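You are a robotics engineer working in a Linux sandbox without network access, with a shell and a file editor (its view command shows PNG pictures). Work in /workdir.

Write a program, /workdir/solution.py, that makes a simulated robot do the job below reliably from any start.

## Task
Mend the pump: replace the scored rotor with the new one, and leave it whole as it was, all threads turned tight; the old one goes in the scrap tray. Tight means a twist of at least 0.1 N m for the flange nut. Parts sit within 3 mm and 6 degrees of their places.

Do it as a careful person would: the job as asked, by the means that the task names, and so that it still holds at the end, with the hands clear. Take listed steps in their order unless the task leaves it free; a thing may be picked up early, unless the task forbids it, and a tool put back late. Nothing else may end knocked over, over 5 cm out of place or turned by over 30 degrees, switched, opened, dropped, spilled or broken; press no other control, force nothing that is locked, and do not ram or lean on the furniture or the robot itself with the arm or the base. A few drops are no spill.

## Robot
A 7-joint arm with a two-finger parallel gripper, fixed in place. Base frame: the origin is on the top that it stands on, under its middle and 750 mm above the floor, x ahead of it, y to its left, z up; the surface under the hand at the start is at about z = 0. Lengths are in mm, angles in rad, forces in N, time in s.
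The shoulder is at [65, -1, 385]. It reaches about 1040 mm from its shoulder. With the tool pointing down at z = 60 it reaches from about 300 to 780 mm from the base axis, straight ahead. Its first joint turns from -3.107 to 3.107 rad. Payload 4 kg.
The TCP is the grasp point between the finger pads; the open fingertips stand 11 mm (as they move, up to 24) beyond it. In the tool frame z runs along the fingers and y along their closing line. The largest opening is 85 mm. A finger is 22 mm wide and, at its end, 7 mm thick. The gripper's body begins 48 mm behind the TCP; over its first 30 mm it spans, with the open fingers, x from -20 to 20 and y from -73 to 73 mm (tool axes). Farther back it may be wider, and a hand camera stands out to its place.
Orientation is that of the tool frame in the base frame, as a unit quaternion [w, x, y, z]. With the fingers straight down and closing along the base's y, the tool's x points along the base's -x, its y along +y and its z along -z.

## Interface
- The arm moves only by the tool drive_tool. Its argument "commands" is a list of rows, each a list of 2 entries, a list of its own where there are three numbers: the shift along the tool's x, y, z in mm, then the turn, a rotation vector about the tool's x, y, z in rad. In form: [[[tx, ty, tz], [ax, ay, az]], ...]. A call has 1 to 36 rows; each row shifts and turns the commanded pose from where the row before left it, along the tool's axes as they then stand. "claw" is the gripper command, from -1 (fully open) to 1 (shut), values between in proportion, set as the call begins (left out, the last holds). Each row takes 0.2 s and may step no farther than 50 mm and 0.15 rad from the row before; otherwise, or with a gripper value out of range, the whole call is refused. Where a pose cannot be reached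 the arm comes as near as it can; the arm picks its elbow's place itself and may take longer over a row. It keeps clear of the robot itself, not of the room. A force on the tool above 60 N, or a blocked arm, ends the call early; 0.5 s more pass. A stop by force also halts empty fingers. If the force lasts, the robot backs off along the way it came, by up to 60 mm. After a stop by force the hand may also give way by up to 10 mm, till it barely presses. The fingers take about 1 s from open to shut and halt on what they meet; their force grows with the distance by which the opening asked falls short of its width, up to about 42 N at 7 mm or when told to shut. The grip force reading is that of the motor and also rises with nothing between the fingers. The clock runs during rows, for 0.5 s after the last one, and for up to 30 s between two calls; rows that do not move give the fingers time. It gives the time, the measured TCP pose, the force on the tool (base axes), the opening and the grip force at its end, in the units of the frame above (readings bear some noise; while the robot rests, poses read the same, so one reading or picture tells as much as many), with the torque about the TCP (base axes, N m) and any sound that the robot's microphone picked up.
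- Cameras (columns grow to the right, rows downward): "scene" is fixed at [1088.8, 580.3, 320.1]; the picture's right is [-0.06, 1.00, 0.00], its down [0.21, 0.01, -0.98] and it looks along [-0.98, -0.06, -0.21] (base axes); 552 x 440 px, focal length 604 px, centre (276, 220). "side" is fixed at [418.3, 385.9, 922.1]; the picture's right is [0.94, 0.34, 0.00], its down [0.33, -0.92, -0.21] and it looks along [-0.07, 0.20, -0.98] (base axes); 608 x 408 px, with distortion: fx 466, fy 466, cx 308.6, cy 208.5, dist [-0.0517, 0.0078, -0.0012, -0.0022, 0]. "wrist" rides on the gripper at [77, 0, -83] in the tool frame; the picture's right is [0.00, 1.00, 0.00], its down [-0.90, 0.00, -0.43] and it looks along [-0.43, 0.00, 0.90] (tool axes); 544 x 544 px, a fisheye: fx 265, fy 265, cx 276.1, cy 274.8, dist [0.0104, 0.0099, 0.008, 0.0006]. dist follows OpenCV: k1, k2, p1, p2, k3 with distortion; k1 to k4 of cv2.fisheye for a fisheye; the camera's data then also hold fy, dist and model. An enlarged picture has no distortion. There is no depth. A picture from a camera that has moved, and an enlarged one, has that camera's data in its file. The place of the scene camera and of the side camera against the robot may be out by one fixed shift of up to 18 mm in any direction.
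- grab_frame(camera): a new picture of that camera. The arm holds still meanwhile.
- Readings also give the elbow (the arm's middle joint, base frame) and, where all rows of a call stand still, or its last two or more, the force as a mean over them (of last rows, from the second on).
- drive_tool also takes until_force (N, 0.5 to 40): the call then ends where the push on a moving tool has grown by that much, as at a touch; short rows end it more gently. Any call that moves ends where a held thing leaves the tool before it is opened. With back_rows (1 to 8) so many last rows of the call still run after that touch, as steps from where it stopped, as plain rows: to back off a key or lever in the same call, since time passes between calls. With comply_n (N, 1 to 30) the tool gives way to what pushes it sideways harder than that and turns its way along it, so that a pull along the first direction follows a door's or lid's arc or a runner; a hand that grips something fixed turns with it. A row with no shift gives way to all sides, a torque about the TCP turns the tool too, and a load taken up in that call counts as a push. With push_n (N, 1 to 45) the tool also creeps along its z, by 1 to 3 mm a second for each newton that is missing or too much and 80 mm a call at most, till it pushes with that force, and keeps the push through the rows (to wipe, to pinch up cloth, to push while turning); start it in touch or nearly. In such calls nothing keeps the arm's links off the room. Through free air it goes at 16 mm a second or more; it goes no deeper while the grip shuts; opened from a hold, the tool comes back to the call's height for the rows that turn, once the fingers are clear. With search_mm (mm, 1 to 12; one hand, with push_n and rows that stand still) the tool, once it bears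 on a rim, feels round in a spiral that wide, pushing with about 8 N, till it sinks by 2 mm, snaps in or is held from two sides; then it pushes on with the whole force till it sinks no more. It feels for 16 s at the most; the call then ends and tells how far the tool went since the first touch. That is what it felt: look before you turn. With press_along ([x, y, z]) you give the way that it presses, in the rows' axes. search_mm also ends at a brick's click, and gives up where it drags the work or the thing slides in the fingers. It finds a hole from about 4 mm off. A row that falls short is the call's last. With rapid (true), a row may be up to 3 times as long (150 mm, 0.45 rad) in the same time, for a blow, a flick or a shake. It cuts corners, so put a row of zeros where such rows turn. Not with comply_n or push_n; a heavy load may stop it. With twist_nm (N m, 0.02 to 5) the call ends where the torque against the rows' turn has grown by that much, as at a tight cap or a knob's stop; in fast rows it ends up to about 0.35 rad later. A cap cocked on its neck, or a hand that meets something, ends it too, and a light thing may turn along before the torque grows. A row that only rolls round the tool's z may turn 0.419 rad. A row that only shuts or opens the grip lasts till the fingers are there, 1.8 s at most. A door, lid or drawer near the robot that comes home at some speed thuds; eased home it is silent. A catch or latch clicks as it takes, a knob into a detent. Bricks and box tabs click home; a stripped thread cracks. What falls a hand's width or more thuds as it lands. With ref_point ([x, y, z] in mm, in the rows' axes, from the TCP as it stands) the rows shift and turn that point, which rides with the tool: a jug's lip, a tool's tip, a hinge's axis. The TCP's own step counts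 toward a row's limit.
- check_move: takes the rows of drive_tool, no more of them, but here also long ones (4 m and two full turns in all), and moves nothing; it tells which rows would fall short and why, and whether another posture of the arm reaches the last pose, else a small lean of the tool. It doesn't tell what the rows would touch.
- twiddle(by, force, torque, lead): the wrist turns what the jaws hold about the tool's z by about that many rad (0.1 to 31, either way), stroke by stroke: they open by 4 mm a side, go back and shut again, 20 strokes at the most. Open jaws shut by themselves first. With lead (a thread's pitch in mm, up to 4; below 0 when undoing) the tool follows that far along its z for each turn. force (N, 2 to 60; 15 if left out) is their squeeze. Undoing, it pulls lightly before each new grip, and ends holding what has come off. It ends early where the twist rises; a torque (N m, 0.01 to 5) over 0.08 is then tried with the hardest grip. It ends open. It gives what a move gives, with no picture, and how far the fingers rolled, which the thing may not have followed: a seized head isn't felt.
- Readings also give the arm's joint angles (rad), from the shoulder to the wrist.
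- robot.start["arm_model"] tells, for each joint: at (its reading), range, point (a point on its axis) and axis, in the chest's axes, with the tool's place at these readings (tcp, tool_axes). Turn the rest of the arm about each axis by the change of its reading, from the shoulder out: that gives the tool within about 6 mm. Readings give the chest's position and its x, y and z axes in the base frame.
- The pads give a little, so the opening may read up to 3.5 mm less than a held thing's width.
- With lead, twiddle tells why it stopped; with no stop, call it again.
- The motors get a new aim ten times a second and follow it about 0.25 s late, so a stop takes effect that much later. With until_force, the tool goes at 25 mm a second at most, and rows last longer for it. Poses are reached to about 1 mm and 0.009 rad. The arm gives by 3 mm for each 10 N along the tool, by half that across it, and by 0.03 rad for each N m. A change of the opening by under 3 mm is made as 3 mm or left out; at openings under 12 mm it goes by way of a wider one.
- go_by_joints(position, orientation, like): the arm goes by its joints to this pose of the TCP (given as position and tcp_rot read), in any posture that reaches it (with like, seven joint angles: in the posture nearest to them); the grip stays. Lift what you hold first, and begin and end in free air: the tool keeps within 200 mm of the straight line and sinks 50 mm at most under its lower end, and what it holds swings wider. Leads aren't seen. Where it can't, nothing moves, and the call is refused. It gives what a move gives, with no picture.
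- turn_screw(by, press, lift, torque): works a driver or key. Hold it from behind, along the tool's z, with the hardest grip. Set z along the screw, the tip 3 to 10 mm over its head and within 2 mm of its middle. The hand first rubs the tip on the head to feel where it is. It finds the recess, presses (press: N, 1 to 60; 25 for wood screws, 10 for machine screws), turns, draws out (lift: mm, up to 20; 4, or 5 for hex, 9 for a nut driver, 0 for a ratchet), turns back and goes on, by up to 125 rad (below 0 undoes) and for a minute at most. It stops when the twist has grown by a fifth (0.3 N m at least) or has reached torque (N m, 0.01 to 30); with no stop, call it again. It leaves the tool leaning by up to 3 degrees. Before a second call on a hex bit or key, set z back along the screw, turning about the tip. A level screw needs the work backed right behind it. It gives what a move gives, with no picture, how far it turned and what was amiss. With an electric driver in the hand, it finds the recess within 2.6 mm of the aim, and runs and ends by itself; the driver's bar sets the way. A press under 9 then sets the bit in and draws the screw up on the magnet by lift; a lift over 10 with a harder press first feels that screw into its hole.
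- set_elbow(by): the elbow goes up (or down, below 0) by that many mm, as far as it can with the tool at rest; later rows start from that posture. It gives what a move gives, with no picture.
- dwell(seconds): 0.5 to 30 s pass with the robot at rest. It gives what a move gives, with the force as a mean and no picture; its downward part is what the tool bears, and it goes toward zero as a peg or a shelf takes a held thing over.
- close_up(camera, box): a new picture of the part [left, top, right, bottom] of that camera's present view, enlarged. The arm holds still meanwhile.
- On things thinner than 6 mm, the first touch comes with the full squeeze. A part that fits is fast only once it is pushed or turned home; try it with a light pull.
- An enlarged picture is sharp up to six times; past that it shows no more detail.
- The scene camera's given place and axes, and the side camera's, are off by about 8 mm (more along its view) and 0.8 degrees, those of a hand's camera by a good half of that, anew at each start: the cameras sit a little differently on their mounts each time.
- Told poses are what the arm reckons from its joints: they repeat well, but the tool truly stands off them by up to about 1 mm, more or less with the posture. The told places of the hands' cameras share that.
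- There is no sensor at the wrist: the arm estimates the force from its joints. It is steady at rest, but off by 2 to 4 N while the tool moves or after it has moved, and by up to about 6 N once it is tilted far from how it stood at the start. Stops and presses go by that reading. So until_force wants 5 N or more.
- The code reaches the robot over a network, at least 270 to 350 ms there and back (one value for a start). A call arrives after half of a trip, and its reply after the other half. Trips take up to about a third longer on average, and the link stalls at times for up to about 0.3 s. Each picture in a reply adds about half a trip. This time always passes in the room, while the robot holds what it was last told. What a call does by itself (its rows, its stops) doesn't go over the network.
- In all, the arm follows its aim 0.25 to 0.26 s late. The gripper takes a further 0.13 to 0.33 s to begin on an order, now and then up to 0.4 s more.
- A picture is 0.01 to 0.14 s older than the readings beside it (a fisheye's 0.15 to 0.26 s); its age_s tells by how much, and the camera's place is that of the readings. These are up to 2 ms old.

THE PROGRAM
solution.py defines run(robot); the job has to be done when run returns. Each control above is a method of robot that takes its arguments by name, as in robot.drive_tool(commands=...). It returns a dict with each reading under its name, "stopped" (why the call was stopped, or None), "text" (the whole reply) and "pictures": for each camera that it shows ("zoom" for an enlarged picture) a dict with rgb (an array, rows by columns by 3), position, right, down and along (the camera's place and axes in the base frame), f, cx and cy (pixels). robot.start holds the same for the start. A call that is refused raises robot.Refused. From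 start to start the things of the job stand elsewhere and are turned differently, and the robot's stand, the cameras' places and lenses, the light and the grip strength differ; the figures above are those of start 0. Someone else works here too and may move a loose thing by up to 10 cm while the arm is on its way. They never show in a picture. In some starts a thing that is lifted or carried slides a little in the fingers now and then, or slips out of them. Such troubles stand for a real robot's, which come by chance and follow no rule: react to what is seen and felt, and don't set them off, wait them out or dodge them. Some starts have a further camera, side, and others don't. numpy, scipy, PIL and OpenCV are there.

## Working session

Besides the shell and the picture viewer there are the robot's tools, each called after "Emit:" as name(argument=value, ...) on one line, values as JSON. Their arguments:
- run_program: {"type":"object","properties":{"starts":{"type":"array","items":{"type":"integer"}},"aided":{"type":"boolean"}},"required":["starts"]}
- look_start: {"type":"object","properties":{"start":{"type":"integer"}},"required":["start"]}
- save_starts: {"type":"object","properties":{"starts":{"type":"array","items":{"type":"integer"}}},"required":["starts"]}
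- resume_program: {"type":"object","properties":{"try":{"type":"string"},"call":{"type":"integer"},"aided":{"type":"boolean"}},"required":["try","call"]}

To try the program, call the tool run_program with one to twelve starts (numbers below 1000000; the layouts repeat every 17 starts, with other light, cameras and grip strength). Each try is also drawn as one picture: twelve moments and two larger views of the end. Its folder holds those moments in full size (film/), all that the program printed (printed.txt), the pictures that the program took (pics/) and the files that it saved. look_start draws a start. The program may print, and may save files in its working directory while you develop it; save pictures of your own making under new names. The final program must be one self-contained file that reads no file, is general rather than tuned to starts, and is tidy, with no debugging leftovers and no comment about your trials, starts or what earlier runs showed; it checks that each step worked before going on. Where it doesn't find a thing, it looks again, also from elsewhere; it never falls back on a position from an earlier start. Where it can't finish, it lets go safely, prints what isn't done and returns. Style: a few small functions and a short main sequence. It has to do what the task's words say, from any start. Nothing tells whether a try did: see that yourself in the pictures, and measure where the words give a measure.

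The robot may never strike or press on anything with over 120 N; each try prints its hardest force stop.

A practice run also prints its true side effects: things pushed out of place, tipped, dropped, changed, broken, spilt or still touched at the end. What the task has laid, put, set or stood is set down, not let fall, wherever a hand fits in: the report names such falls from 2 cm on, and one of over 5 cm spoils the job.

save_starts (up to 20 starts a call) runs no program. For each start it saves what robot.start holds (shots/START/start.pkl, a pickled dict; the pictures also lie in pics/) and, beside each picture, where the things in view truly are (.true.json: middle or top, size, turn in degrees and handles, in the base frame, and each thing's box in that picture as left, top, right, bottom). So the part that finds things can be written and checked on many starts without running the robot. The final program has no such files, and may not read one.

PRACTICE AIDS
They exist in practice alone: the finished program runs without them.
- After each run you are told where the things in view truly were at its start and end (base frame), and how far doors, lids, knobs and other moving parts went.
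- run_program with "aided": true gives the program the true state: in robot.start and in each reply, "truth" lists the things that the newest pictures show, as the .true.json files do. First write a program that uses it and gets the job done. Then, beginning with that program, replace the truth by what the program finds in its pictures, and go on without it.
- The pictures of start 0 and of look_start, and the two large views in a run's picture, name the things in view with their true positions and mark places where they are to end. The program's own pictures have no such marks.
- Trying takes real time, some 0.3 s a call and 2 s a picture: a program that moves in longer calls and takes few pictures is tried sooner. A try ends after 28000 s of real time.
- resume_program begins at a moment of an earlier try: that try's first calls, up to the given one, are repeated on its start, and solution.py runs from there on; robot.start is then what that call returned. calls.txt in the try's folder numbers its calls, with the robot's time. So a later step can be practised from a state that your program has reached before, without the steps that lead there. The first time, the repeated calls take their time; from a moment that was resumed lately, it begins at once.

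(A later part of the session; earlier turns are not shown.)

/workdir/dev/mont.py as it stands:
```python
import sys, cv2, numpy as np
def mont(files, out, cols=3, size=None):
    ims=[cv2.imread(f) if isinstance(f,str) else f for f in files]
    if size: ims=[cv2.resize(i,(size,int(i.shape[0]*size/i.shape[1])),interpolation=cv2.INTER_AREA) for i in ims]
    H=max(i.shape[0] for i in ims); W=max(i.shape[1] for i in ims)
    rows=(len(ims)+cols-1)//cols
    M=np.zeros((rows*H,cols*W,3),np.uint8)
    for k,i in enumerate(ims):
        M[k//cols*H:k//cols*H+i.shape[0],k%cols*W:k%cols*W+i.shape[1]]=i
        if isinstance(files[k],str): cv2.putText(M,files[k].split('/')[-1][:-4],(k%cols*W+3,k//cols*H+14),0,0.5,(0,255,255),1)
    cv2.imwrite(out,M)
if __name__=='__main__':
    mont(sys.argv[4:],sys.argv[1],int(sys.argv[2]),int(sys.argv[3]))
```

View /workdir/dev/a.png

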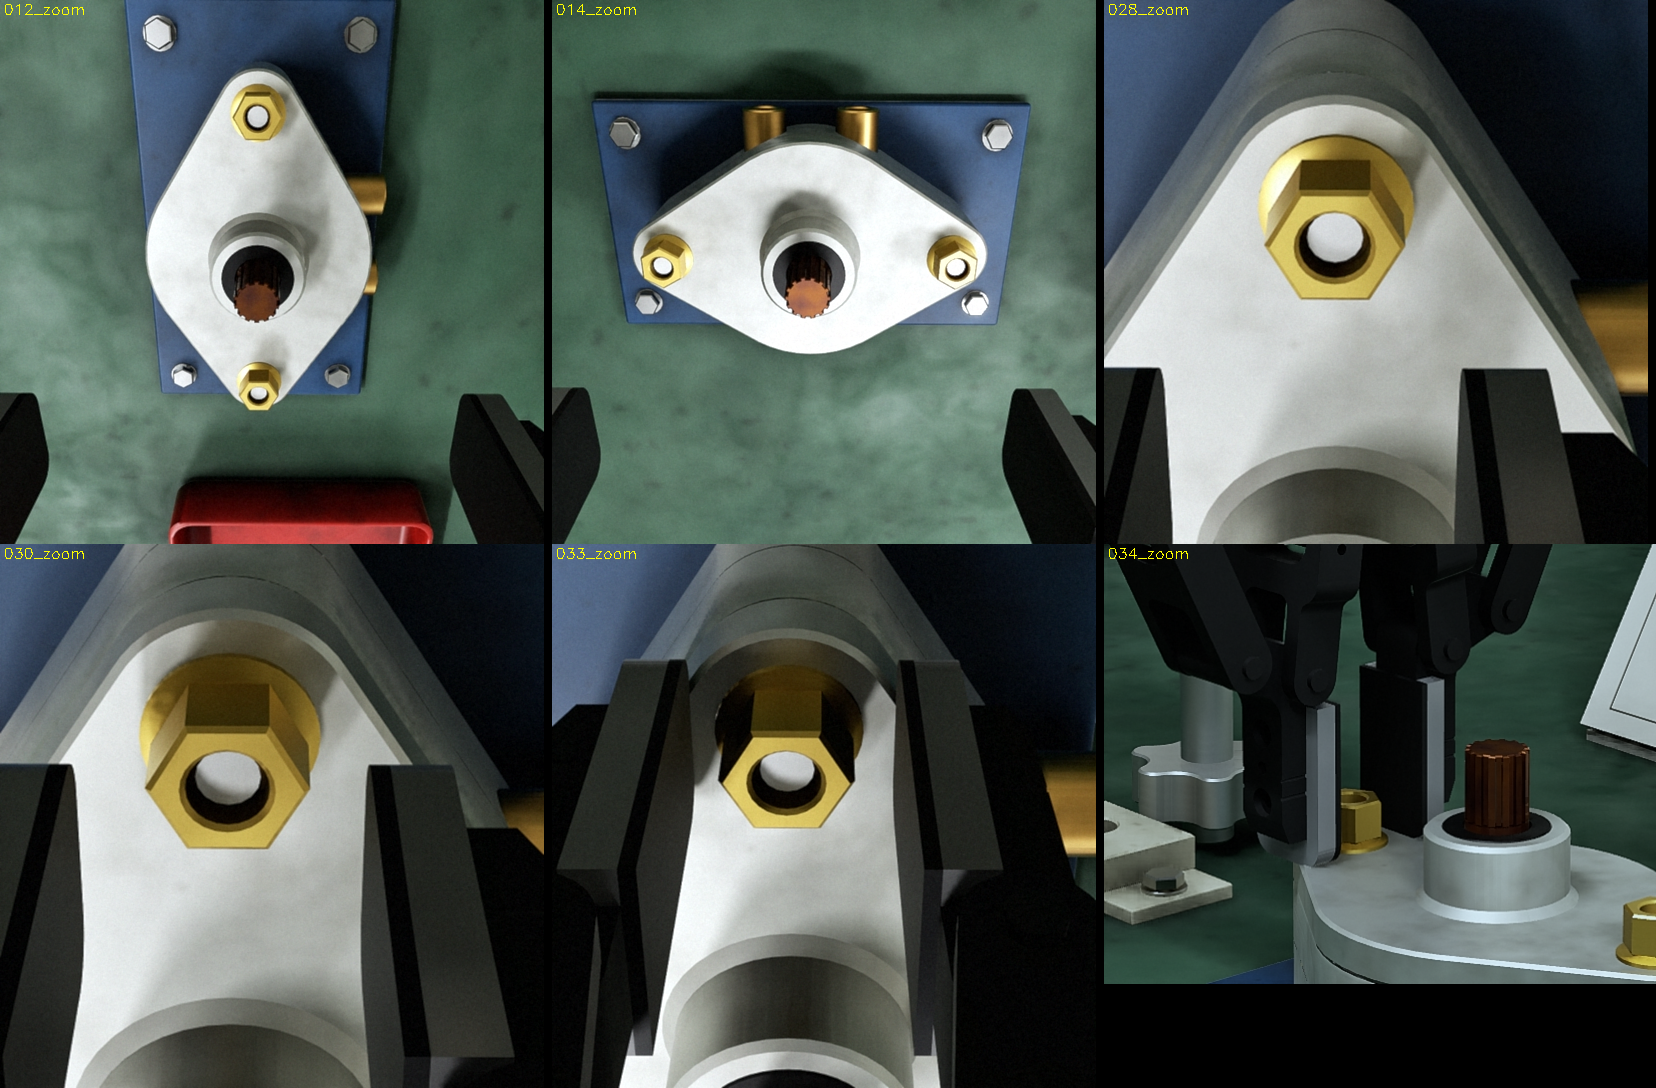

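```bash
cd /workdir; cat > dev/lib0.py <<'E'
import numpy as np, cv2
from scipy.spatial.transform import Rotation as Rot
np.set_printoptions(suppress=True,linewidth=200)
Z=[[0,0,0],[0,0,0]]
def quat_R(q): return Rot.from_quat([q[1],q[2],q[3],q[0]]).as_matrix()
def wrap(a): return (a+np.pi)%(2*np.pi)-np.pi
def down(yaw,tilt=0.0):
    """tool x (camera side) points to heading yaw"""
    c,s=np.cos(yaw),np.sin(yaw)
    R=np.array([[c,s,0],[s,-c,0],[0,0,-1.0]])
    return R@Rot.from_rotvec([0,-tilt,0]).as_matrix()
class Arm:
    def __init__(s,robot):
        s.r=robot; s.note(robot.start); s.sync()
    def sync(s):
        s.cp=s.p.copy(); s.cR=s.R.copy()
    def note(s,rep):
        if 'position' in rep:
            s.rep=rep; s.p=np.array(rep['position'],float); s.R=quat_R(rep['tcp_rot'])
        return rep
    def rows(s,p,R,step=45,astep=0.14):
        rv=Rot.from_matrix(s.cR.T@R).as_rotvec()
        n=int(max(1,np.ceil(np.linalg.norm(p-s.cp)/step),np.ceil(np.linalg.norm(rv)/astep)))
        out=[];Rc=s.cR
        for i in range(n):
            out.append([(Rc.T@((p-s.cp)/n)).tolist(),(rv/n).tolist()])
            Rc=Rc@Rot.from_rotvec(rv/n).as_matrix()
        return out
    def show(s,tag,rep):
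        extra=[l for l in rep['text'].split('\n') if l.split(':')[0] not in ('clock','position','tcp_rot','force','moment','width','grip_force','joint angles','elbow','chest position','chest axes',"joints allow a turn about the tool's z of")]
        print(tag,'t',rep['clock'],'p',s.p,'h %.1f'%np.degrees(np.arctan2(s.R[1,0],s.R[0,0])),'err',np.round(s.p-s.cp,1),np.round(1000*Rot.from_matrix(s.R@s.cR.T).as_rotvec()),'F',rep['force'],'M',rep['moment'],'w',rep['width'],rep['grip_force'],'q3,7',rep['joint angles'][2::4],extra)
    def go(s,p,R=None,step=45,still=0,**kw):
        p=np.array(p,float); R=s.cR if R is None else R
        rep=s.note(s.r.drive_tool(commands=s.rows(p,R,step)+[Z]*still,**kw))
        p0=s.cp
        s.cp=p;s.cR=R
        if rep['stopped']:
            d=(p-p0)/np.linalg.norm(p-p0); s.cp=p0+d*(d@(s.p-p0))
        s.show('go',rep)
        return rep
    def call(s,name,**kw):
        rep=s.note(getattr(s.r,name)(**kw)); s.show(name,rep); return rep
    def claw(s,w,n=1):
        return s.call('drive_tool',commands=[Z]*n,claw=float(np.clip(1-2*w/85,-1,1)))
    def zoom(s,P,half=45):
        Pc=s.R.T@(np.array(P)-s.p)-np.array([77,0,-83.])
        x,y,z=Pc[1],Pc@[-0.9026,0,-0.4304],Pc@[-0.4304,0,0.9026]
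        r=np.hypot(x,y);th=np.arctan2(r,z);k=265*th*(1+0.0104*th*th)/r
        u,v=276.1+k*x,274.8+k*y
        return s.r.close_up(camera='wrist',box=[int(u-half),int(v-half),int(u+half),int(v+half)])
    def szoom(s,P,half=46,cam='scene'):
        c=s.r.start['pictures'].get(cam) or SC
        d=np.array(P)-c['position']; z=d@c['along']; u=c['cx']+c['f']*(d@c['right'])/z; v=c['cy']+c['f']*(d@c['down'])/z
        return s.r.close_up(camera=cam,box=[int(u-half),int(v-half*.8),int(u+half),int(v+half*.8)])
SC={'position': np.array([1088.8,  580.3,  320.1]), 'right': np.array([-0.0609,  0.9981,  0.    ]), 'down': np.array([ 0.2085,  0.0127, -0.9779]), 'along': np.array([-0.9761, -0.0595, -0.2089]), 'f': 604.4, 'cx': 276.0, 'cy': 220.0}
def truth(rep,name):
    return [t for t in rep['truth'] if t['name']==name]
def tr(rep):
    print('   TRUTH',[(t['name'],t['centre'],t['yaw'],t['tilt']) for t in rep['truth'] if t['name'] in('new rotor','scored rotor','flange nut','pump cover') or 'rotor' in t['name'] or 'ring' in t['name']])
C=np.array([325.3,537.4,0]); U=np.array([1,1,0])/2**.5; V=np.array([-1,1,0])/2**.5; UP=np.array([0,0,1.]); H=np.radians(-45)
E
cat dev/lib0.py - > solution.py <<'E'
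def run(robot):
    a=Arm(robot)
    a.go([250,450,340],down(np.radians(70)))
    a.go(C+200*UP,down(H),claw=1-2*24/85)
    a.call('drive_tool',commands=[Z]*3)
    a.call('drive_tool',commands=[Z]*3)
    n=C-50*U
    a.go(n+100*UP)
    a.call('drive_tool',commands=[Z]*3)
    a.go(n+73*UP,step=10)
    a.call('drive_tool',commands=[Z]*3)
    tr(a.zoom(n+52*UP))
    rep=a.call('twiddle',by=-6.28,lead=-1.25,force=30)
    print(rep['text'])
    tr(a.zoom(n+52*UP))
    rep=a.call('twiddle',by=-31,lead=-1.25,force=30)
    tr(a.zoom(n+52*UP))
    a.szoom(n+52*UP)
E
```

```text
(no output)
```

Emit:
run_program(starts=[0], aided=true)

```text
start 0: the program ran to its end; ended at 123 s after 14 calls; force stops 0; side effects: none; picture: runs/004_start0/film.png
truly, at the start (base frame, mm): new rotor middle [153.0, 451.0, 33.0], turned 165.0 degrees; pump cover middle [325.0, 537.0, 49.0], turned 45.0 degrees; flange nut middle [290.0, 502.0, 51.0], turned 45.0 degrees; flange nut middle [361.0, 573.0, 51.0], turned 45.0 degrees; scored rotor middle [325.0, 537.0, 46.0], turned 45.0 degrees; pump scrap top [452.0, 693.0, 4.0], turned 45.0 degrees; red flat connector middle [-3.0, 258.0, 8.0], turned -45.0 degrees; blue flat connector middle [32.0, 223.0, 8.0], turned -45.0 degrees; leaflet middle [138.0, 764.0, 133.0], turned 44.0 degrees; yellow flat connector middle [67.0, 188.0, 8.0], turned -45.0 degrees
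truly, at the end (base frame, mm): new rotor middle [153.0, 451.0, 33.0], turned 165.0 degrees; pump cover middle [325.0, 537.0, 49.0], turned 45.0 degrees; flange nut middle [290.0, 502.0, 55.0], turned 174.0 degrees; flange nut middle [361.0, 573.0, 51.0], turned 45.0 degrees; scored rotor middle [325.0, 537.0, 46.0], turned 45.0 degrees; pump scrap top [452.0, 693.0, 4.0], turned 45.0 degrees; scrap tray middle [452.0, 693.0, 16.0], turned 45.0 degrees; leaflet middle [138.0, 764.0, 133.0], turned 44.0 degrees; blue flat connector middle [32.0, 223.0, 8.0], turned -45.0 degrees; red flat connector middle [-3.0, 258.0, 8.0], turned -45.0 degrees; yellow flat connector middle [67.0, 188.0, 8.0], turned -45.0 degrees
.3 p [325.5 536.8 200.7] h -45.2 err [ 0.2 -0.6  0.7] [-4. -0. -3.] F [-0.8, -0.7, 0.3] M [0.14, -0.26, 0.08] w 24.0 0.0 q3,7 [0.759, -1.496] ['mean force: [-0.63, -0.73, 0.17]']
go t 11.8 p [290.2 501.7 101.5] h -45.2 err [ 0.3 -0.3  1.5] [-1. -2. -3.] F [0.0, 0.1, 0.1] M [0.09, -0.27, 0.01] w 24.0 0.0 q3,7 [0.702, -1.382] []
drive_tool t 13.3 p [290.3 501.5 101.4] h -45.2 err [ 0.4 -0.5  1.4] [-4. -0. -3.] F [-0.6, 0.1, -0.2] M [0.1, -0.33, 0.01] w 24.0 0.1 q3,7 [0.702, -1.382] ['mean force: [-0.5, 0.15, 0.01]']
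go t 14.8 p [290.4 501.3  73.3] h -45.3 err [ 0.5 -0.7  0.3] [-4. -0. -5.] F [0.0, -0.6, 0.4] M [0.1, -0.19, 0.17] w 24.0 0.2 q3,7 [0.672, -1.367] []
drive_tool t 16.3 p [290.3 501.4  73.8] h -45.2 err [ 0.4 -0.6  0.8] [-3. -1. -3.] F [0.0, -0.8, 0.4] M [0.14, -0.19, 0.17] w 24.0 0.0 q3,7 [0.672, -1.367] ['mean force: [0.01, -0.85, 0.47]']
   TRUTH [('new rotor', [153.0, 451.0, 33.0], 165.0, 0), ('pump cover', [325.0, 537.0, 49.0], 45.0, 0), ('flange nut', [290.0, 502.0, 51.0], 45.0, 0), ('flange nut', [361.0, 573.0, 51.0], 45.0, 0), ('scored rotor', [325.0, 537.0, 46.0], 45.0, 0)]
twiddle t 45.5 p [290.8 502.3  75.3] h 134.5 err [0.9 0.3 2.3] [   1.   10. 3132.] F [-0.5, -0.3, -1.3] M [0.21, -0.36, 0.09] w 19.9 0.1 q3,7 [-0.218, 1.005] ['mean force: [-0.49, -0.27, -1.07]', 'fingers rolled: -6.283', 'strokes: 3']
clock: 45.5
position: [290.8, 502.3, 75.3]
tcp_rot: [0.001, 0.387, 0.922, -0.003]
force: [-0.5, -0.3, -1.3]
mean force: [-0.49, -0.27, -1.07]
moment: [0.21, -0.36, 0.09]
width: 19.9
grip_force: 0.1
joint angles: [1.016, 0.991, -0.218, 1.445, 0.274, 0.742, 1.005]
elbow: [250.1, 295.9, 615.9]
chest position: [-0.1, 0.0, 384.6]
chest axes: [[1.0, 0.0, 0.0], [0.0, 1.0, 0.0], [0.0, 0.0, 1.0]]
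fingers rolled: -6.283
strokes: 3
   TRUTH [('new rotor', [153.0, 451.0, 33.0], 165.0, 0), ('pump cover', [325.0, 537.0, 49.0], 45.0, 0), ('flange nut', [290.0, 502.0, 52.0], 44.0, 0), ('flange nut', [361.0, 573.0, 51.0], 45.0, 0), ('scored rotor', [325.0, 537.0, 46.0], 45.0, 0)]
twiddle t 121.5 p [290.2 502.9  77.6] h -96.0 err [0.3 0.9 4.6] [   1.   -7. -890.] F [1.0, -1.0, -1.0] M [0.29, 0.22, 0.01] w 19.9 0.1 q3,7 [-0.843, 2.794] ['mean force: [0.97, -0.95, -1.01]', 'fingers rolled: -14.835', 'strokes: 6']
   TRUTH [('new rotor', [153.0, 451.0, 33.0], 165.0, 0), ('pump cover', [325.0, 537.0, 49.0], 45.0, 0), ('flange nut', [290.0, 502.0, 55.0], 174.0, 0), ('flange nut', [361.0, 573.0, 51.0], 45.0, 0), ('scored rotor', [325.0, 537.0, 46.0], 45.0, 0)]
```

```bash
cd /workdir; head -5 runs/004_start0/printed.txt; python3 dev/mont.py dev/a.png 4 400 runs/004_start0/pics/*_zoom.png
```

```text
go t 3.5 p [250.  449.3 340.8] h 69.6 err [ 0.  -0.7  0.8] [ 3.  2. -6.] F [-0.9, 0.7, -0.5] M [-0.12, -0.15, 0.0] w 85.2 0.1 q3,7 [0.353, 0.199] []
go t 7.4 p [326.  537.1 200.7] h -45.4 err [ 0.7 -0.3  0.7] [-4. -0. -7.] F [-0.7, -0.6, 0.2] M [0.14, -0.25, 0.08] w 24.0 0.0 q3,7 [0.759, -1.499] []
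drive_tool t 8.9 p [325.5 536.9 200.7] h -45.2 err [ 0.2 -0.5  0.7] [-4. -0. -3.] F [-0.6, -0.7, 0.0] M [0.14, -0.24, 0.08] w 24.0 0.1 q3,7 [0.759, -1.496] ['mean force: [-0.63, -0.72, 0.16]']
drive_tool t 10.3 p [325.5 536.8 200.7] h -45.2 err [ 0.2 -0.6  0.7] [-4. -0. -3.] F [-0.8, -0.7, 0.3] M [0.14, -0.26, 0.08] w 24.0 0.0 q3,7 [0.759, -1.496] ['mean force: [-0.63, -0.73, 0.17]']
go t 11.8 p [290.2 501.7 101.5] h -45.2 err [ 0.3 -0.3  1.5] [-1. -2. -3.] F [0.0, 0.1, 0.1] M [0.09, -0.27, 0.01] w 24.0 0.0 q3,7 [0.702, -1.382] []
```

View /workdir/dev/a.png

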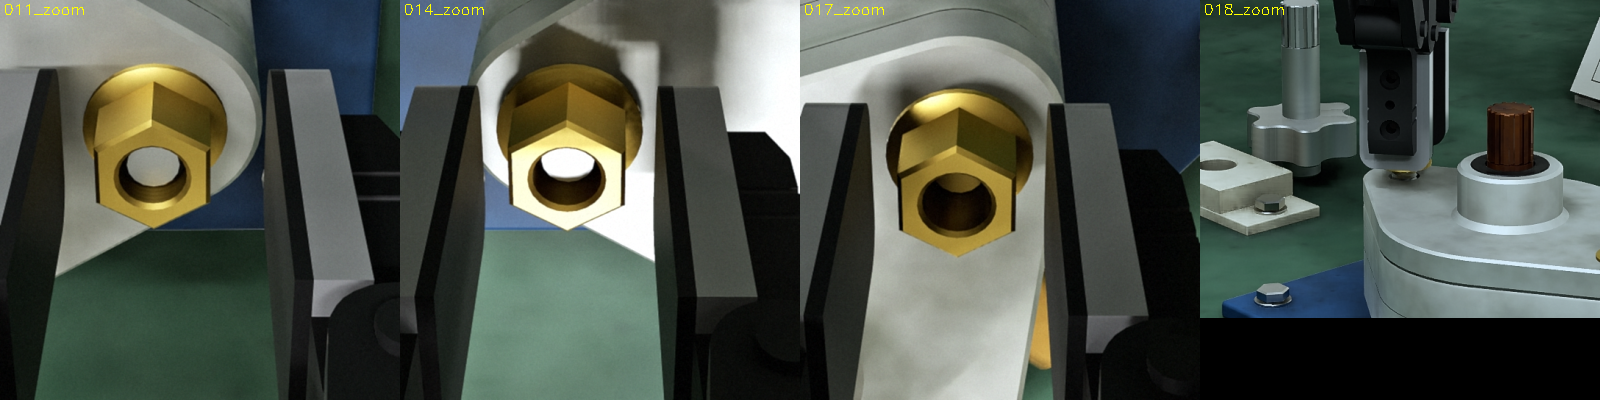

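View /workdir/runs/004_start0/film.png

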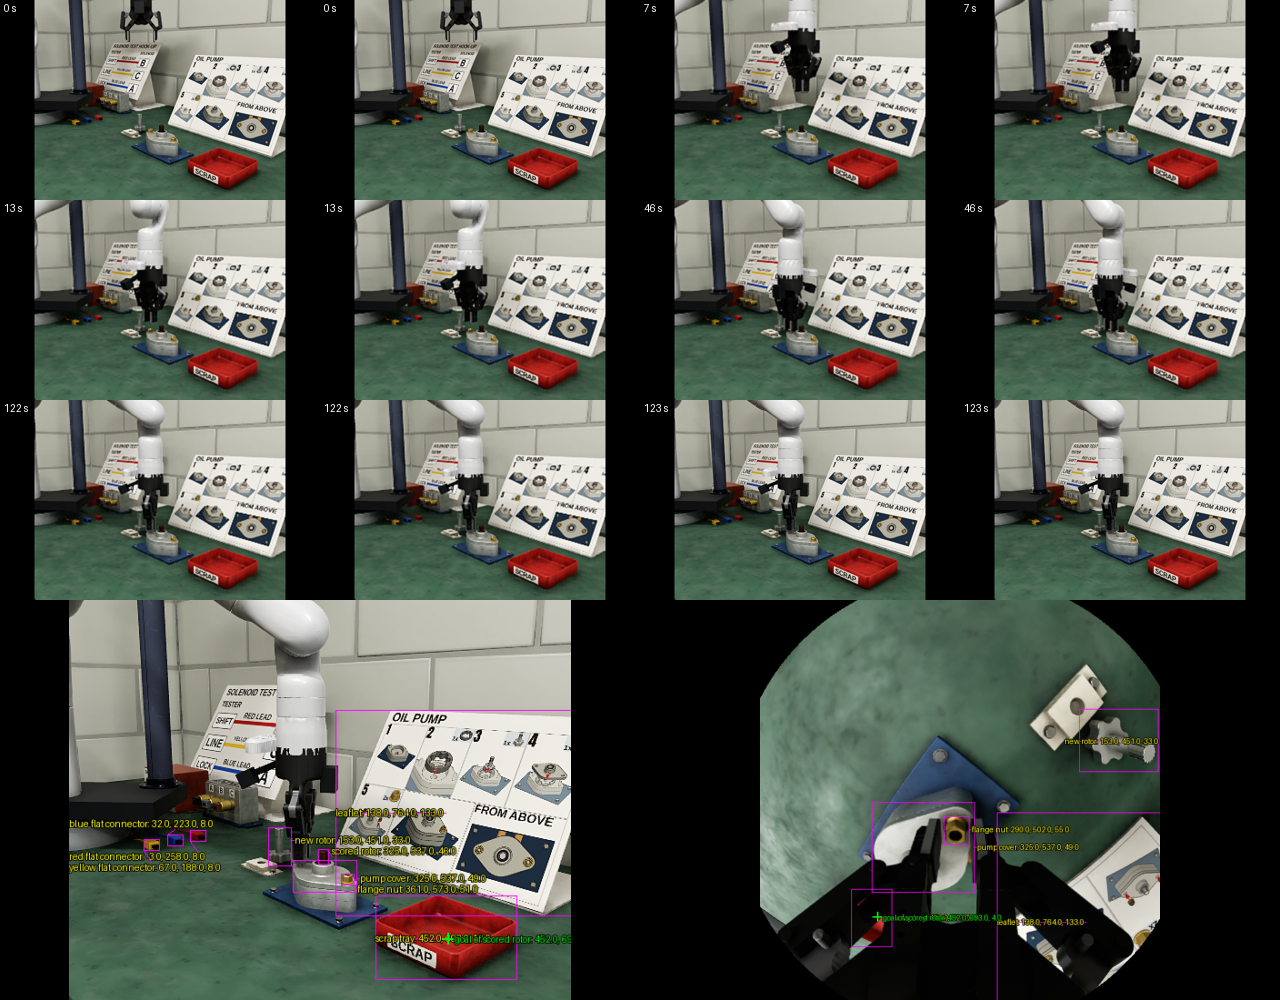

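```bash
cd /workdir; cat dev/lib0.py - > solution.py <<'E'
def run(robot):
    a=Arm(robot)
    n=C-50*U
    for i in range(4):
        rep=a.call('twiddle',by=-31,lead=-1.25,force=30)
        tr(a.zoom(n+57*UP))
        if rep['stopped']: break
    a.szoom(n+52*UP)
    a.sync()
    a.go(a.p+15*UP,step=5)
    tr(a.zoom(a.p-18*UP))
    a.zoom(n+52*UP)
    a.szoom(n+52*UP)
E
```

```text
(no output)
```

Emit:
resume_program(try="runs/004_start0", call=14, aided=true)

```text
start 0: the program ran to its end; ended at 236 s after 9 calls; force stops 0; side effects: pump nut0 is still touched; picture: runs/005_start0/film.png
truly, at the start (base frame, mm): new rotor middle [153.0, 451.0, 33.0], turned 165.0 degrees; pump cover middle [325.0, 537.0, 49.0], turned 45.0 degrees; flange nut middle [290.0, 502.0, 51.0], turned 45.0 degrees; flange nut middle [361.0, 573.0, 51.0], turned 45.0 degrees; scored rotor middle [325.0, 537.0, 46.0], turned 45.0 degrees; pump scrap top [452.0, 693.0, 4.0], turned 45.0 degrees; red flat connector middle [-3.0, 258.0, 8.0], turned -45.0 degrees; blue flat connector middle [32.0, 223.0, 8.0], turned -45.0 degrees; leaflet middle [138.0, 764.0, 133.0], turned 44.0 degrees; yellow flat connector middle [67.0, 188.0, 8.0], turned -45.0 degrees
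truly, at the end (base frame, mm): new rotor middle [153.0, 451.0, 33.0], turned 165.0 degrees; pump cover middle [325.0, 537.0, 49.0], turned 45.0 degrees; flange nut middle [290.0, 502.0, 78.0], turned 174.0 degrees; flange nut middle [361.0, 573.0, 51.0], turned 45.0 degrees; scored rotor middle [325.0, 537.0, 46.0], turned 45.0 degrees; pump scrap top [452.0, 693.0, 4.0], turned 45.0 degrees; scrap tray middle [452.0, 693.0, 16.0], turned 45.0 degrees; leaflet middle [138.0, 764.0, 133.0], turned 44.0 degrees; blue flat connector middle [32.0, 223.0, 8.0], turned -45.0 degrees; red flat connector middle [-3.0, 258.0, 8.0], turned -45.0 degrees; yellow flat connector middle [67.0, 188.0, 8.0], turned -45.0 degrees
twiddle t 194.4 p [289.9 502.9  79.7] h -95.9 err [0.1 0.  2. ] [ 8. -3.  2.] F [0.0, -0.4, -0.6] M [0.31, -0.14, 0.12] w 19.9 0.1 q3,7 [-0.862, 2.777] ['mean force: [-0.04, -0.5, -0.45]', 'fingers rolled: -12.566', 'strokes: 5']
   TRUTH [('new rotor', [153.0, 451.0, 33.0], 165.0, 0), ('pump cover', [325.0, 537.0, 49.0], 45.0, 0), ('flange nut', [290.0, 502.0, 57.0], 174.0, 0), ('flange nut', [361.0, 573.0, 51.0], 45.0, 0), ('scored rotor', [325.0, 537.0, 46.0], 45.0, 0)]
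twiddle t 230.9 p [290.2 502.2  86. ] h -96.0 err [ 0.4 -0.7  8.3] [13.  1.  0.] F [0.3, -0.1, -1.3] M [0.04, -0.02, -0.11] w 12.8 41.8 q3,7 [-0.88, 2.779] ['fingers rolled: -6.283', 'strokes: 3', 'stopped: it has come off its thread and is still held']
   TRUTH [('new rotor', [153.0, 451.0, 33.0], 165.0, 0), ('pump cover', [325.0, 537.0, 49.0], 45.0, 0), ('flange nut', [290.0, 502.0, 63.0], 174.0, 1), ('flange nut', [361.0, 573.0, 51.0], 45.0, 0), ('scored rotor', [325.0, 537.0, 46.0], 45.0, 0)]
go t 233.7 p [290.3 502.1 101.5] h -96.2 err [ 0.1 -0.1  0.5] [ 1.  1. -3.] F [0.0, -0.1, -1.0] M [0.11, 0.03, -0.1] w 12.8 41.8 q3,7 [-0.895, 2.789] []
   TRUTH [('new rotor', [153.0, 451.0, 33.0], 165.0, 0), ('pump cover', [325.0, 537.0, 49.0], 45.0, 0), ('flange nut', [290.0, 502.0, 78.0], 174.0, 1), ('flange nut', [361.0, 573.0, 51.0], 45.0, 0), ('scored rotor', [325.0, 537.0, 46.0], 45.0, 0)]
```

```bash
cd /workdir; python3 dev/mont.py dev/a.png 3 450 runs/005_start0/pics/*_zoom.png; ls runs/005_start0/pics; tail -12 runs/005_start0/calls.txt
```

```text
019_zoom.json
019_zoom.png
022_zoom.json
022_zoom.png
025_zoom.json
025_zoom.png
026_zoom.json
026_zoom.png
028_zoom.json
028_zoom.png
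029_zoom.json
029_zoom.png
030_zoom.json
030_zoom.png
12 121.5 s twiddle
13 121.9 s close_up
14 122.5 s close_up
15 194.4 s twiddle
16 194.8 s close_up
17 230.9 s twiddle
18 231.4 s close_up
19 232.0 s close_up
20 233.7 s drive_tool
21 234.1 s close_up
22 234.7 s close_up
23 235.2 s close_up
```

View /workdir/dev/a.png

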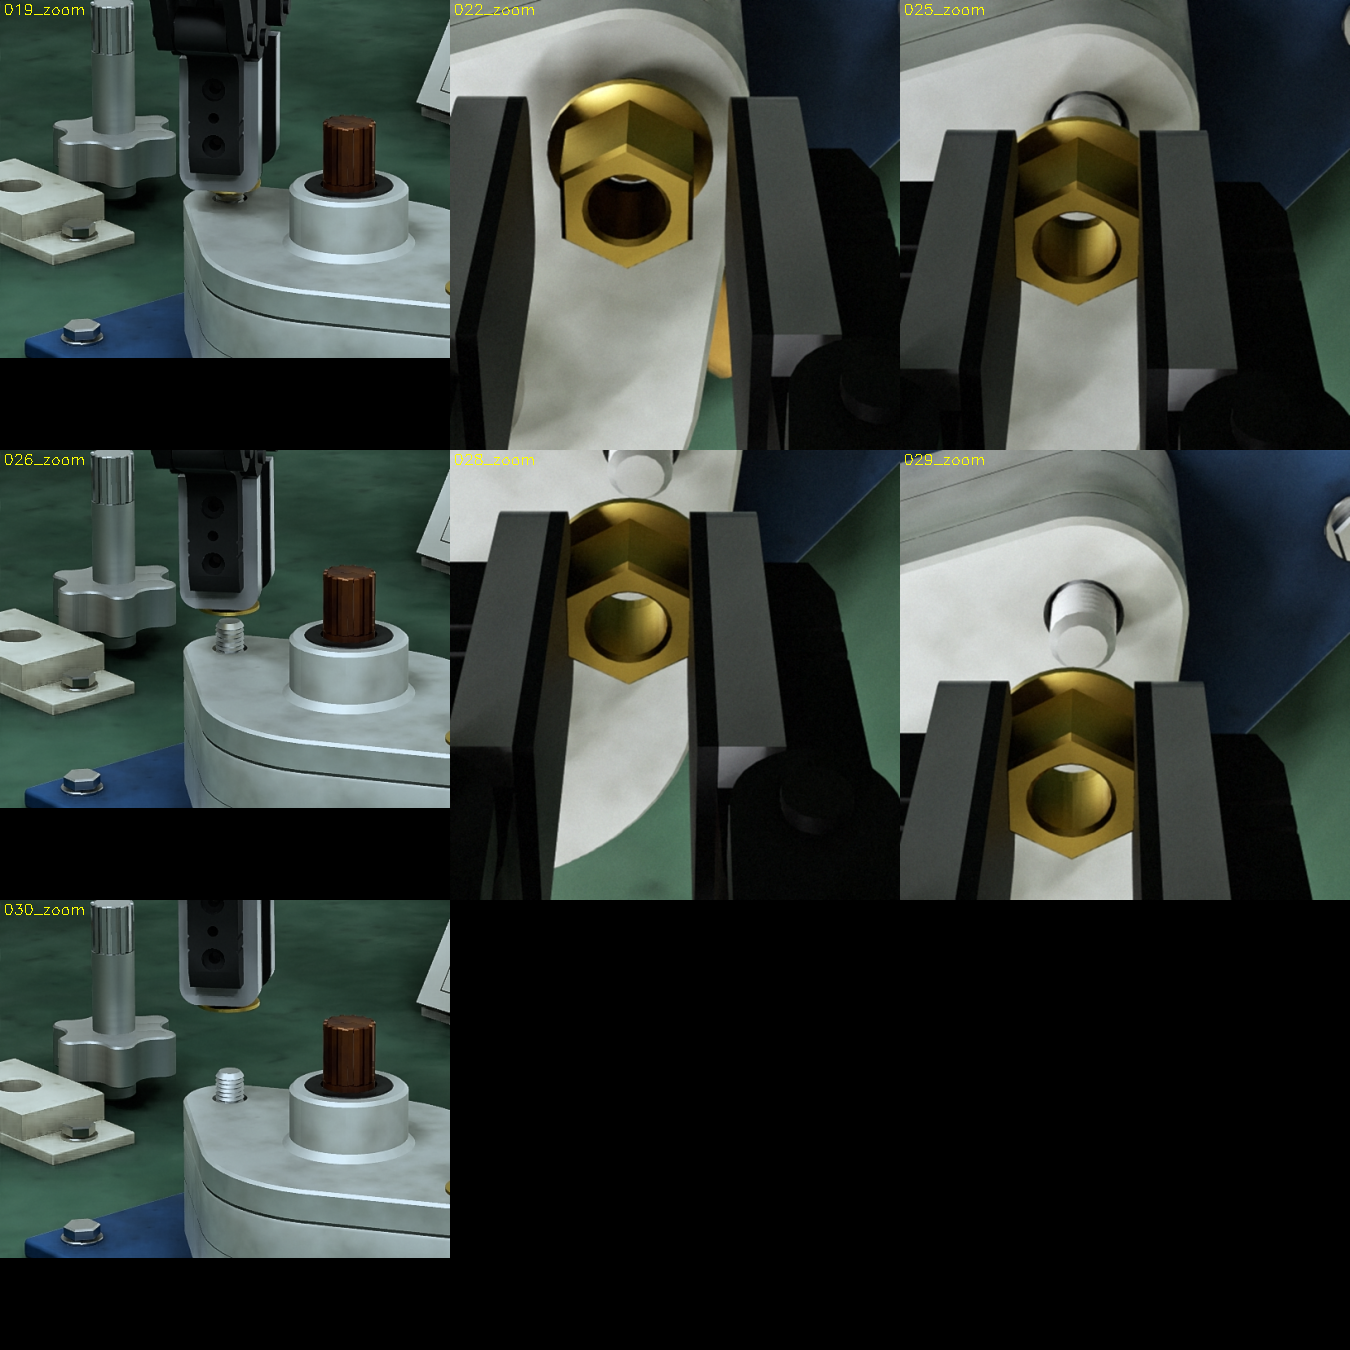

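```bash
cd /workdir; cat >> dev/lib0.py <<'E'
def roll_to(a,h):
    cur=np.arctan2(a.cR[1,0],a.cR[0,0]); q7=a.rep['joint angles'][6]
    d=wrap(q7+wrap(h-cur))-q7
    n=int(np.ceil(abs(d)/0.4))
    if n==0: return
    a.cR=a.cR@Rot.from_rotvec([0,0,-d]).as_matrix()
    a.call('drive_tool',commands=[[[0,0,0],[0,0,-d/n]]]*n)
def undo(a):
    for i in range(6):
        rep=a.call('twiddle',by=-31,lead=-1.25,force=30)
        if rep['stopped']: break
    a.sync()
E
cat dev/lib0.py - > solution.py <<'E'
def run(robot):
    a=Arm(robot)
    roll_to(a,H)
    p0=C-70*U-110*V; p1=C+70*U-110*V; pc=C-150*V
    a.go(p0+101*UP,down(H))
    a.go(p0+36*UP)
    a.go(p0+20*UP,step=1.5,until_force=5)
    a.claw(26)
    tr(a.zoom(p0+6*UP))
    a.go(p0+110*UP)
    tr(a.zoom(p0+6*UP))
    n=C+50*U
    a.go(n+110*UP)
    a.go(n+73*UP,step=10)
    undo(a)
    a.go(a.p+20*UP,step=10)
    roll_to(a,H)
    a.go(p1+101*UP,down(H))
    a.go(p1+36*UP)
    a.go(p1+20*UP,step=1.5,until_force=5)
    a.claw(26)
    a.go(p1+130*UP)
    a.go(C+130*UP,claw=1-2*48/85)
    tr(a.zoom(C+50*UP,120))
    a.go(C+71*UP,step=10)
    a.zoom(C+60*UP,70)
    a.claw(0)
    a.zoom(C+60*UP,70)
    a.szoom(C+50*UP)
    a.go(C+85*UP,step=2,until_force=15)
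    a.go(C+125*UP,step=5,until_force=15)
    tr(a.zoom(C+105*UP,150))
    a.szoom(C+70*UP,60)
    a.go(pc+125*UP)
    a.go(pc+42*UP)
    a.go(pc+25*UP,step=1.5,until_force=6)
    a.claw(48)
    a.go(pc+130*UP)
    tr(a.zoom(pc+10*UP,110))
    a.go(C+130*UP)
    tr(a.zoom(C+40*UP,120))
    a.zoom(C+36*UP,50)
    a.go(C+130*UP+60*V)
    a.zoom(C+36*UP,55)
E
```

```text
(no output)
```

Emit:
resume_program(try="runs/005_start0", call=23, aided=true)

```text
start 0: the program ran to its end; ended at 498 s after 42 calls; force stops 0; side effects: none; picture: runs/006_start0/film.png
truly, at the start (base frame, mm): new rotor middle [153.0, 451.0, 33.0], turned 165.0 degrees; pump cover middle [325.0, 537.0, 49.0], turned 45.0 degrees; flange nut middle [290.0, 502.0, 51.0], turned 45.0 degrees; flange nut middle [361.0, 573.0, 51.0], turned 45.0 degrees; scored rotor middle [325.0, 537.0, 46.0], turned 45.0 degrees; pump scrap top [452.0, 693.0, 4.0], turned 45.0 degrees; red flat connector middle [-3.0, 258.0, 8.0], turned -45.0 degrees; blue flat connector middle [32.0, 223.0, 8.0], turned -45.0 degrees; leaflet middle [138.0, 764.0, 133.0], turned 44.0 degrees; yellow flat connector middle [67.0, 188.0, 8.0], turned -45.0 degrees
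truly, at the end (base frame, mm): outer rotor middle [323.0, 535.0, 29.0], turned 45.0 degrees; new rotor middle [153.0, 451.0, 33.0], turned 165.0 degrees; pump cover middle [430.0, 431.0, 13.0], turned 45.0 degrees; flange nut middle [353.0, 410.0, 5.0], turned -135.0 degrees; flange nut middle [452.0, 508.0, 5.0], turned -135.0 degrees; scored rotor middle [325.0, 537.0, 46.0], turned 45.0 degrees; pump scrap top [452.0, 693.0, 4.0], turned 45.0 degrees; leaflet middle [138.0, 764.0, 133.0], turned 44.0 degrees; scrap tray middle [452.0, 693.0, 16.0], turned 45.0 degrees; red flat connector middle [-3.0, 258.0, 8.0], turned -45.0 degrees
[0.5, 0.4, 1.3] M [0.15, 0.05, 0.07] w 31.9 42.1 q3,7 [0.799, -1.353] ['mean force: [0.57, 0.08, -0.01]']
go t 479.7 p [325.5 537.3  85.3] h -44.8 err [ 0.2 -0.1  0.3] [-0.  4.  4.] F [0.2, -0.1, -4.1] M [0.28, -0.22, -0.15] w 31.9 41.8 q3,7 [0.806, -1.358] []
go t 482.2 p [325.  537.6 126.2] h -44.8 err [-0.3  0.2  1.2] [-0.  4.  4.] F [0.2, -0.6, -3.2] M [0.46, -0.06, -0.04] w 31.9 42.5 q3,7 [0.857, -1.37] []
   TRUTH [('outer rotor', [323.0, 535.0, 29.0], 45.0, 0), ('new rotor', [153.0, 451.0, 33.0], 165.0, 0), ('pump cover', [325.0, 537.0, 103.0], 45.0, 0), ('flange nut', [353.0, 410.0, 5.0], -135.0, 0), ('flange nut', [452.0, 508.0, 5.0], -135.0, 0), ('scored rotor', [325.0, 537.0, 46.0], 45.0, 0)]
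go t 485.2 p [431.  432.2 125.4] h -44.8 err [-0.4  0.9  0.4] [0. 6. 4.] F [-1.0, -0.1, -2.6] M [0.3, -0.32, -0.01] w 31.9 42.0 q3,7 [0.822, -1.077] []
go t 486.5 p [431.8 431.6  42.5] h -44.9 err [0.4 0.3 0.5] [2. 4. 1.] F [1.1, 0.1, -1.8] M [0.26, -0.03, 0.0] w 31.9 42.0 q3,7 [0.759, -1.023] []
go t 489.1 p [431.9 431.9  36.1] h -44.8 err [0.5 0.6 0. ] [-0.  4.  4.] F [0.8, -0.3, -1.8] M [0.22, -0.02, 0.02] w 31.9 42.3 q3,7 [0.752, -1.025] ["stopped in row 8: the force on the tool changed by as much as was asked; the commanded pose now lies on the row's line, as far along as the tool got"]
drive_tool t 490.6 p [431.4 431.4  36.1] h -44.8 err [0.  0.1 0. ] [-0.  4.  4.] F [1.0, -0.1, -0.2] M [0.23, 0.06, -0.02] w 48.0 0.0 q3,7 [0.752, -1.023] ['mean force: [0.97, -0.3, -0.54]']
go t 492.1 p [431.1 431.2 130.4] h -44.9 err [-0.3 -0.1  0.4] [2. 4. 1.] F [2.2, 0.2, -0.3] M [0.21, 0.09, -0.01] w 48.0 0.2 q3,7 [0.836, -1.077] []
   TRUTH [('new rotor', [153.0, 451.0, 33.0], 165.0, 0), ('pump cover', [430.0, 431.0, 13.0], 45.0, 0), ('flange nut', [353.0, 410.0, 5.0], -135.0, 0), ('flange nut', [452.0, 508.0, 5.0], -135.0, 0), ('scored rotor', [325.0, 537.0, 46.0], 45.0, 0)]
go t 494.4 p [325.5 537.9 129.7] h -44.9 err [ 0.2  0.5 -0.3] [-4.  2.  1.] F [1.1, -0.4, -0.8] M [0.22, 0.09, 0.0] w 48.0 0.0 q3,7 [0.852, -1.382] []
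   TRUTH [('outer rotor', [323.0, 535.0, 29.0], 45.0, 0), ('new rotor', [153.0, 451.0, 33.0], 165.0, 0), ('pump cover', [430.0, 431.0, 13.0], 45.0, 0), ('flange nut', [353.0, 410.0, 5.0], -135.0, 0), ('flange nut', [452.0, 508.0, 5.0], -135.0, 0), ('scored rotor', [325.0, 537.0, 46.0], 45.0, 0)]
go t 496.9 p [282.7 579.7 129.2] h -44.9 err [-0.2 -0.1 -0.8] [-4.  2.  1.] F [0.7, -0.4, 0.2] M [0.41, -0.11, 0.11] w 48.0 0.0 q3,7 [0.841, -1.52] []
```

```bash
cd /workdir; cut -c1-260 runs/006_start0/printed.txt | grep -v TRUTH | head -24;  python3 dev/mont.py dev/a.png 4 410 $(ls runs/006_start0/pics/*_zoom.png | tail -n +2)
```

```text
drive_tool t 240.6 p [289.7 502.5 101.6] h -44.8 err [-0.5  0.5  0.2] [-1. -0.  4.] F [0.1, -0.6, -0.7] M [0.23, -0.06, 0.1] w 12.8 41.9 q3,7 [1.007, -1.201] []
go t 242.1 p [352.8 410.4 100.8] h -45.0 err [-0.8  0.3 -0.2] [ 4.  5. -0.] F [-0.6, -1.0, -0.2] M [0.53, -0.05, 0.2] w 12.8 41.4 q3,7 [0.991, -0.916] []
go t 243.3 p [354.2 410.5  35.5] h -45.0 err [ 0.6  0.4 -0.5] [ 3.  3. -0.] F [-0.1, -0.4, -0.2] M [0.2, -0.11, 0.05] w 12.8 41.9 q3,7 [0.911, -0.857] []
go t 245.8 p [353.8 410.6  28.4] h -45.0 err [0.2 0.5 0. ] [ 1.  2. -0.] F [-0.4, -0.1, 0.2] M [0.14, -0.1, 0.01] w 12.8 41.7 q3,7 [0.899, -0.853] ["stopped in row 8: the force on the tool changed by as much as was asked; the commanded pose now lies on the row
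drive_tool t 247.3 p [353.8 410.6  28.3] h -45.0 err [ 0.2  0.5 -0.1] [ 1.  2. -0.] F [-0.3, 0.0, 0.0] M [0.17, -0.07, 0.03] w 25.9 0.1 q3,7 [0.899, -0.853] ['mean force: [-0.13, -0.11, 0.03]']
go t 249.3 p [353.7 410.9 109.7] h -45.0 err [ 0.1  0.8 -0.3] [ 1.  2. -0.] F [0.8, 0.2, 0.8] M [0.02, 0.15, -0.23] w 25.9 0.0 q3,7 [1.004, -0.927] []
go t 251.8 p [360.4 572.9 109.4] h -45.0 err [-0.3  0.1 -0.6] [-0.  4. -0.] F [-0.4, -0.9, 0.3] M [0.35, -0.28, -0.05] w 25.9 0.0 q3,7 [0.99, -1.398] []
go t 253.4 p [361.1 573.2  73. ] h -44.9 err [0.4 0.4 0. ] [2. 4. 1.] F [-0.2, 0.0, 0.2] M [0.29, -0.17, 0.06] w 25.9 0.1 q3,7 [0.986, -1.379] []
twiddle t 316.8 p [360.9 573.8  75.4] h -125.2 err [0.2 1.  2.4] [    6.    -7. -1400.] F [-0.9, 0.3, 0.1] M [0.11, -0.19, 0.13] w 19.9 0.0 q3,7 [-0.485, 2.726] ['mean force: [-1.15, 0.16, 0.03]', 'fingers rolled: -14.312', 'strokes: 5']
twiddle t 387.2 p [360.7 573.3  77.9] h -114.9 err [0.  0.5 4.9] [   10.    -4. -1220.] F [0.5, 0.0, -0.1] M [0.29, 0.2, -0.1] w 19.9 0.1 q3,7 [-0.674, 2.813] ['mean force: [0.49, -0.21, -0.28]', 'fingers rolled: -12.741', 'strokes: 5']
twiddle t 454.9 p [361.2 572.8  86.1] h -115.2 err [ 0.5  0.  13.1] [   13.     9. -1225.] F [0.1, 0.6, -1.3] M [0.23, -0.15, -0.08] w 12.8 41.8 q3,7 [-0.719, 2.801] ['fingers rolled: -12.566', 'strokes: 5', 'stopped: it has come off its thread and is still he
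go t 456.1 p [360.8 573.  106.7] h -115.2 err [-0.4  0.2  0.6] [0. 0. 0.] F [0.9, -0.2, -1.9] M [0.09, 0.11, 0.05] w 12.8 41.5 q3,7 [-0.73, 2.808] []
drive_tool t 461.5 p [360.9 573.8 106.1] h -44.8 err [-0.3  1.   0. ] [-3.  2.  4.] F [0.0, -0.7, -0.3] M [0.08, -0.28, 0.06] w 12.8 42.0 q3,7 [0.846, -1.431] []
go t 463.0 p [451.9 509.7 100.7] h -44.8 err [-0.7  0.6 -0.3] [3. 7. 3.] F [-0.2, -0.6, 0.2] M [0.5, -0.26, 0.08] w 12.8 41.7 q3,7 [0.817, -1.265] []
go t 464.3 p [452.8 509.6  36.7] h -44.8 err [0.2 0.5 0.7] [2. 6. 4.] F [0.3, -0.1, 0.6] M [0.17, -0.34, 0.1] w 12.8 41.5 q3,7 [0.799, -1.244] []
go t 466.9 p [452.8 509.1  28.4] h -44.8 err [ 0.2 -0.   0. ] [-0.  4.  4.] F [0.6, -0.9, 0.6] M [0.26, -0.15, 0.29] w 12.8 41.9 q3,7 [0.792, -1.246] ["stopped in row 9: the force on the tool changed by as much as was asked; the commanded pose now lies on the 
drive_tool t 468.4 p [452.7 509.1  28.3] h -44.8 err [ 0.1 -0.  -0.1] [-0.  4.  4.] F [0.7, -0.8, 0.0] M [0.28, -0.13, 0.29] w 25.9 0.0 q3,7 [0.792, -1.246] ['mean force: [0.67, -0.74, 0.19]']
go t 469.9 p [452.  509.3 130.4] h -44.8 err [-0.6  0.2  0.4] [-1.  3.  4.] F [0.4, 0.4, -0.4] M [0.25, 0.07, -0.03] w 25.9 0.2 q3,7 [0.824, -1.283] []
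go t 471.4 p [325.1 536.4 130.5] h -44.9 err [-0.2 -1.   0.5] [-2.  1.  1.] F [-0.2, -1.1, -2.3] M [0.41, -0.24, 0.05] w 48.0 0.1 q3,7 [0.857, -1.374] []
go t 474.1 p [325.2 537.4  71.7] h -44.8 err [-0.1  0.   0.7] [-1.  7.  4.] F [0.4, -0.1, -0.3] M [0.21, 0.02, 0.1] w 48.0 0.0 q3,7 [0.799, -1.351] []
drive_tool t 476.3 p [325.2 537.6  72.7] h -44.8 err [-0.1  0.2  1.7] [-0.  4.  4.] F [0.5, 0.4, 1.3] M [0.15, 0.05, 0.07] w 31.9 42.1 q3,7 [0.799, -1.353] ['mean force: [0.57, 0.08, -0.01]']
go t 479.7 p [325.5 537.3  85.3] h -44.8 err [ 0.2 -0.1  0.3] [-0.  4.  4.] F [0.2, -0.1, -4.1] M [0.28, -0.22, -0.15] w 31.9 41.8 q3,7 [0.806, -1.358] []
go t 482.2 p [325.  537.6 126.2] h -44.8 err [-0.3  0.2  1.2] [-0.  4.  4.] F [0.2, -0.6, -3.2] M [0.46, -0.06, -0.04] w 31.9 42.5 q3,7 [0.857, -1.37] []
go t 485.2 p [431.  432.2 125.4] h -44.8 err [-0.4  0.9  0.4] [0. 6. 4.] F [-1.0, -0.1, -2.6] M [0.3, -0.32, -0.01] w 31.9 42.0 q3,7 [0.822, -1.077] []
```

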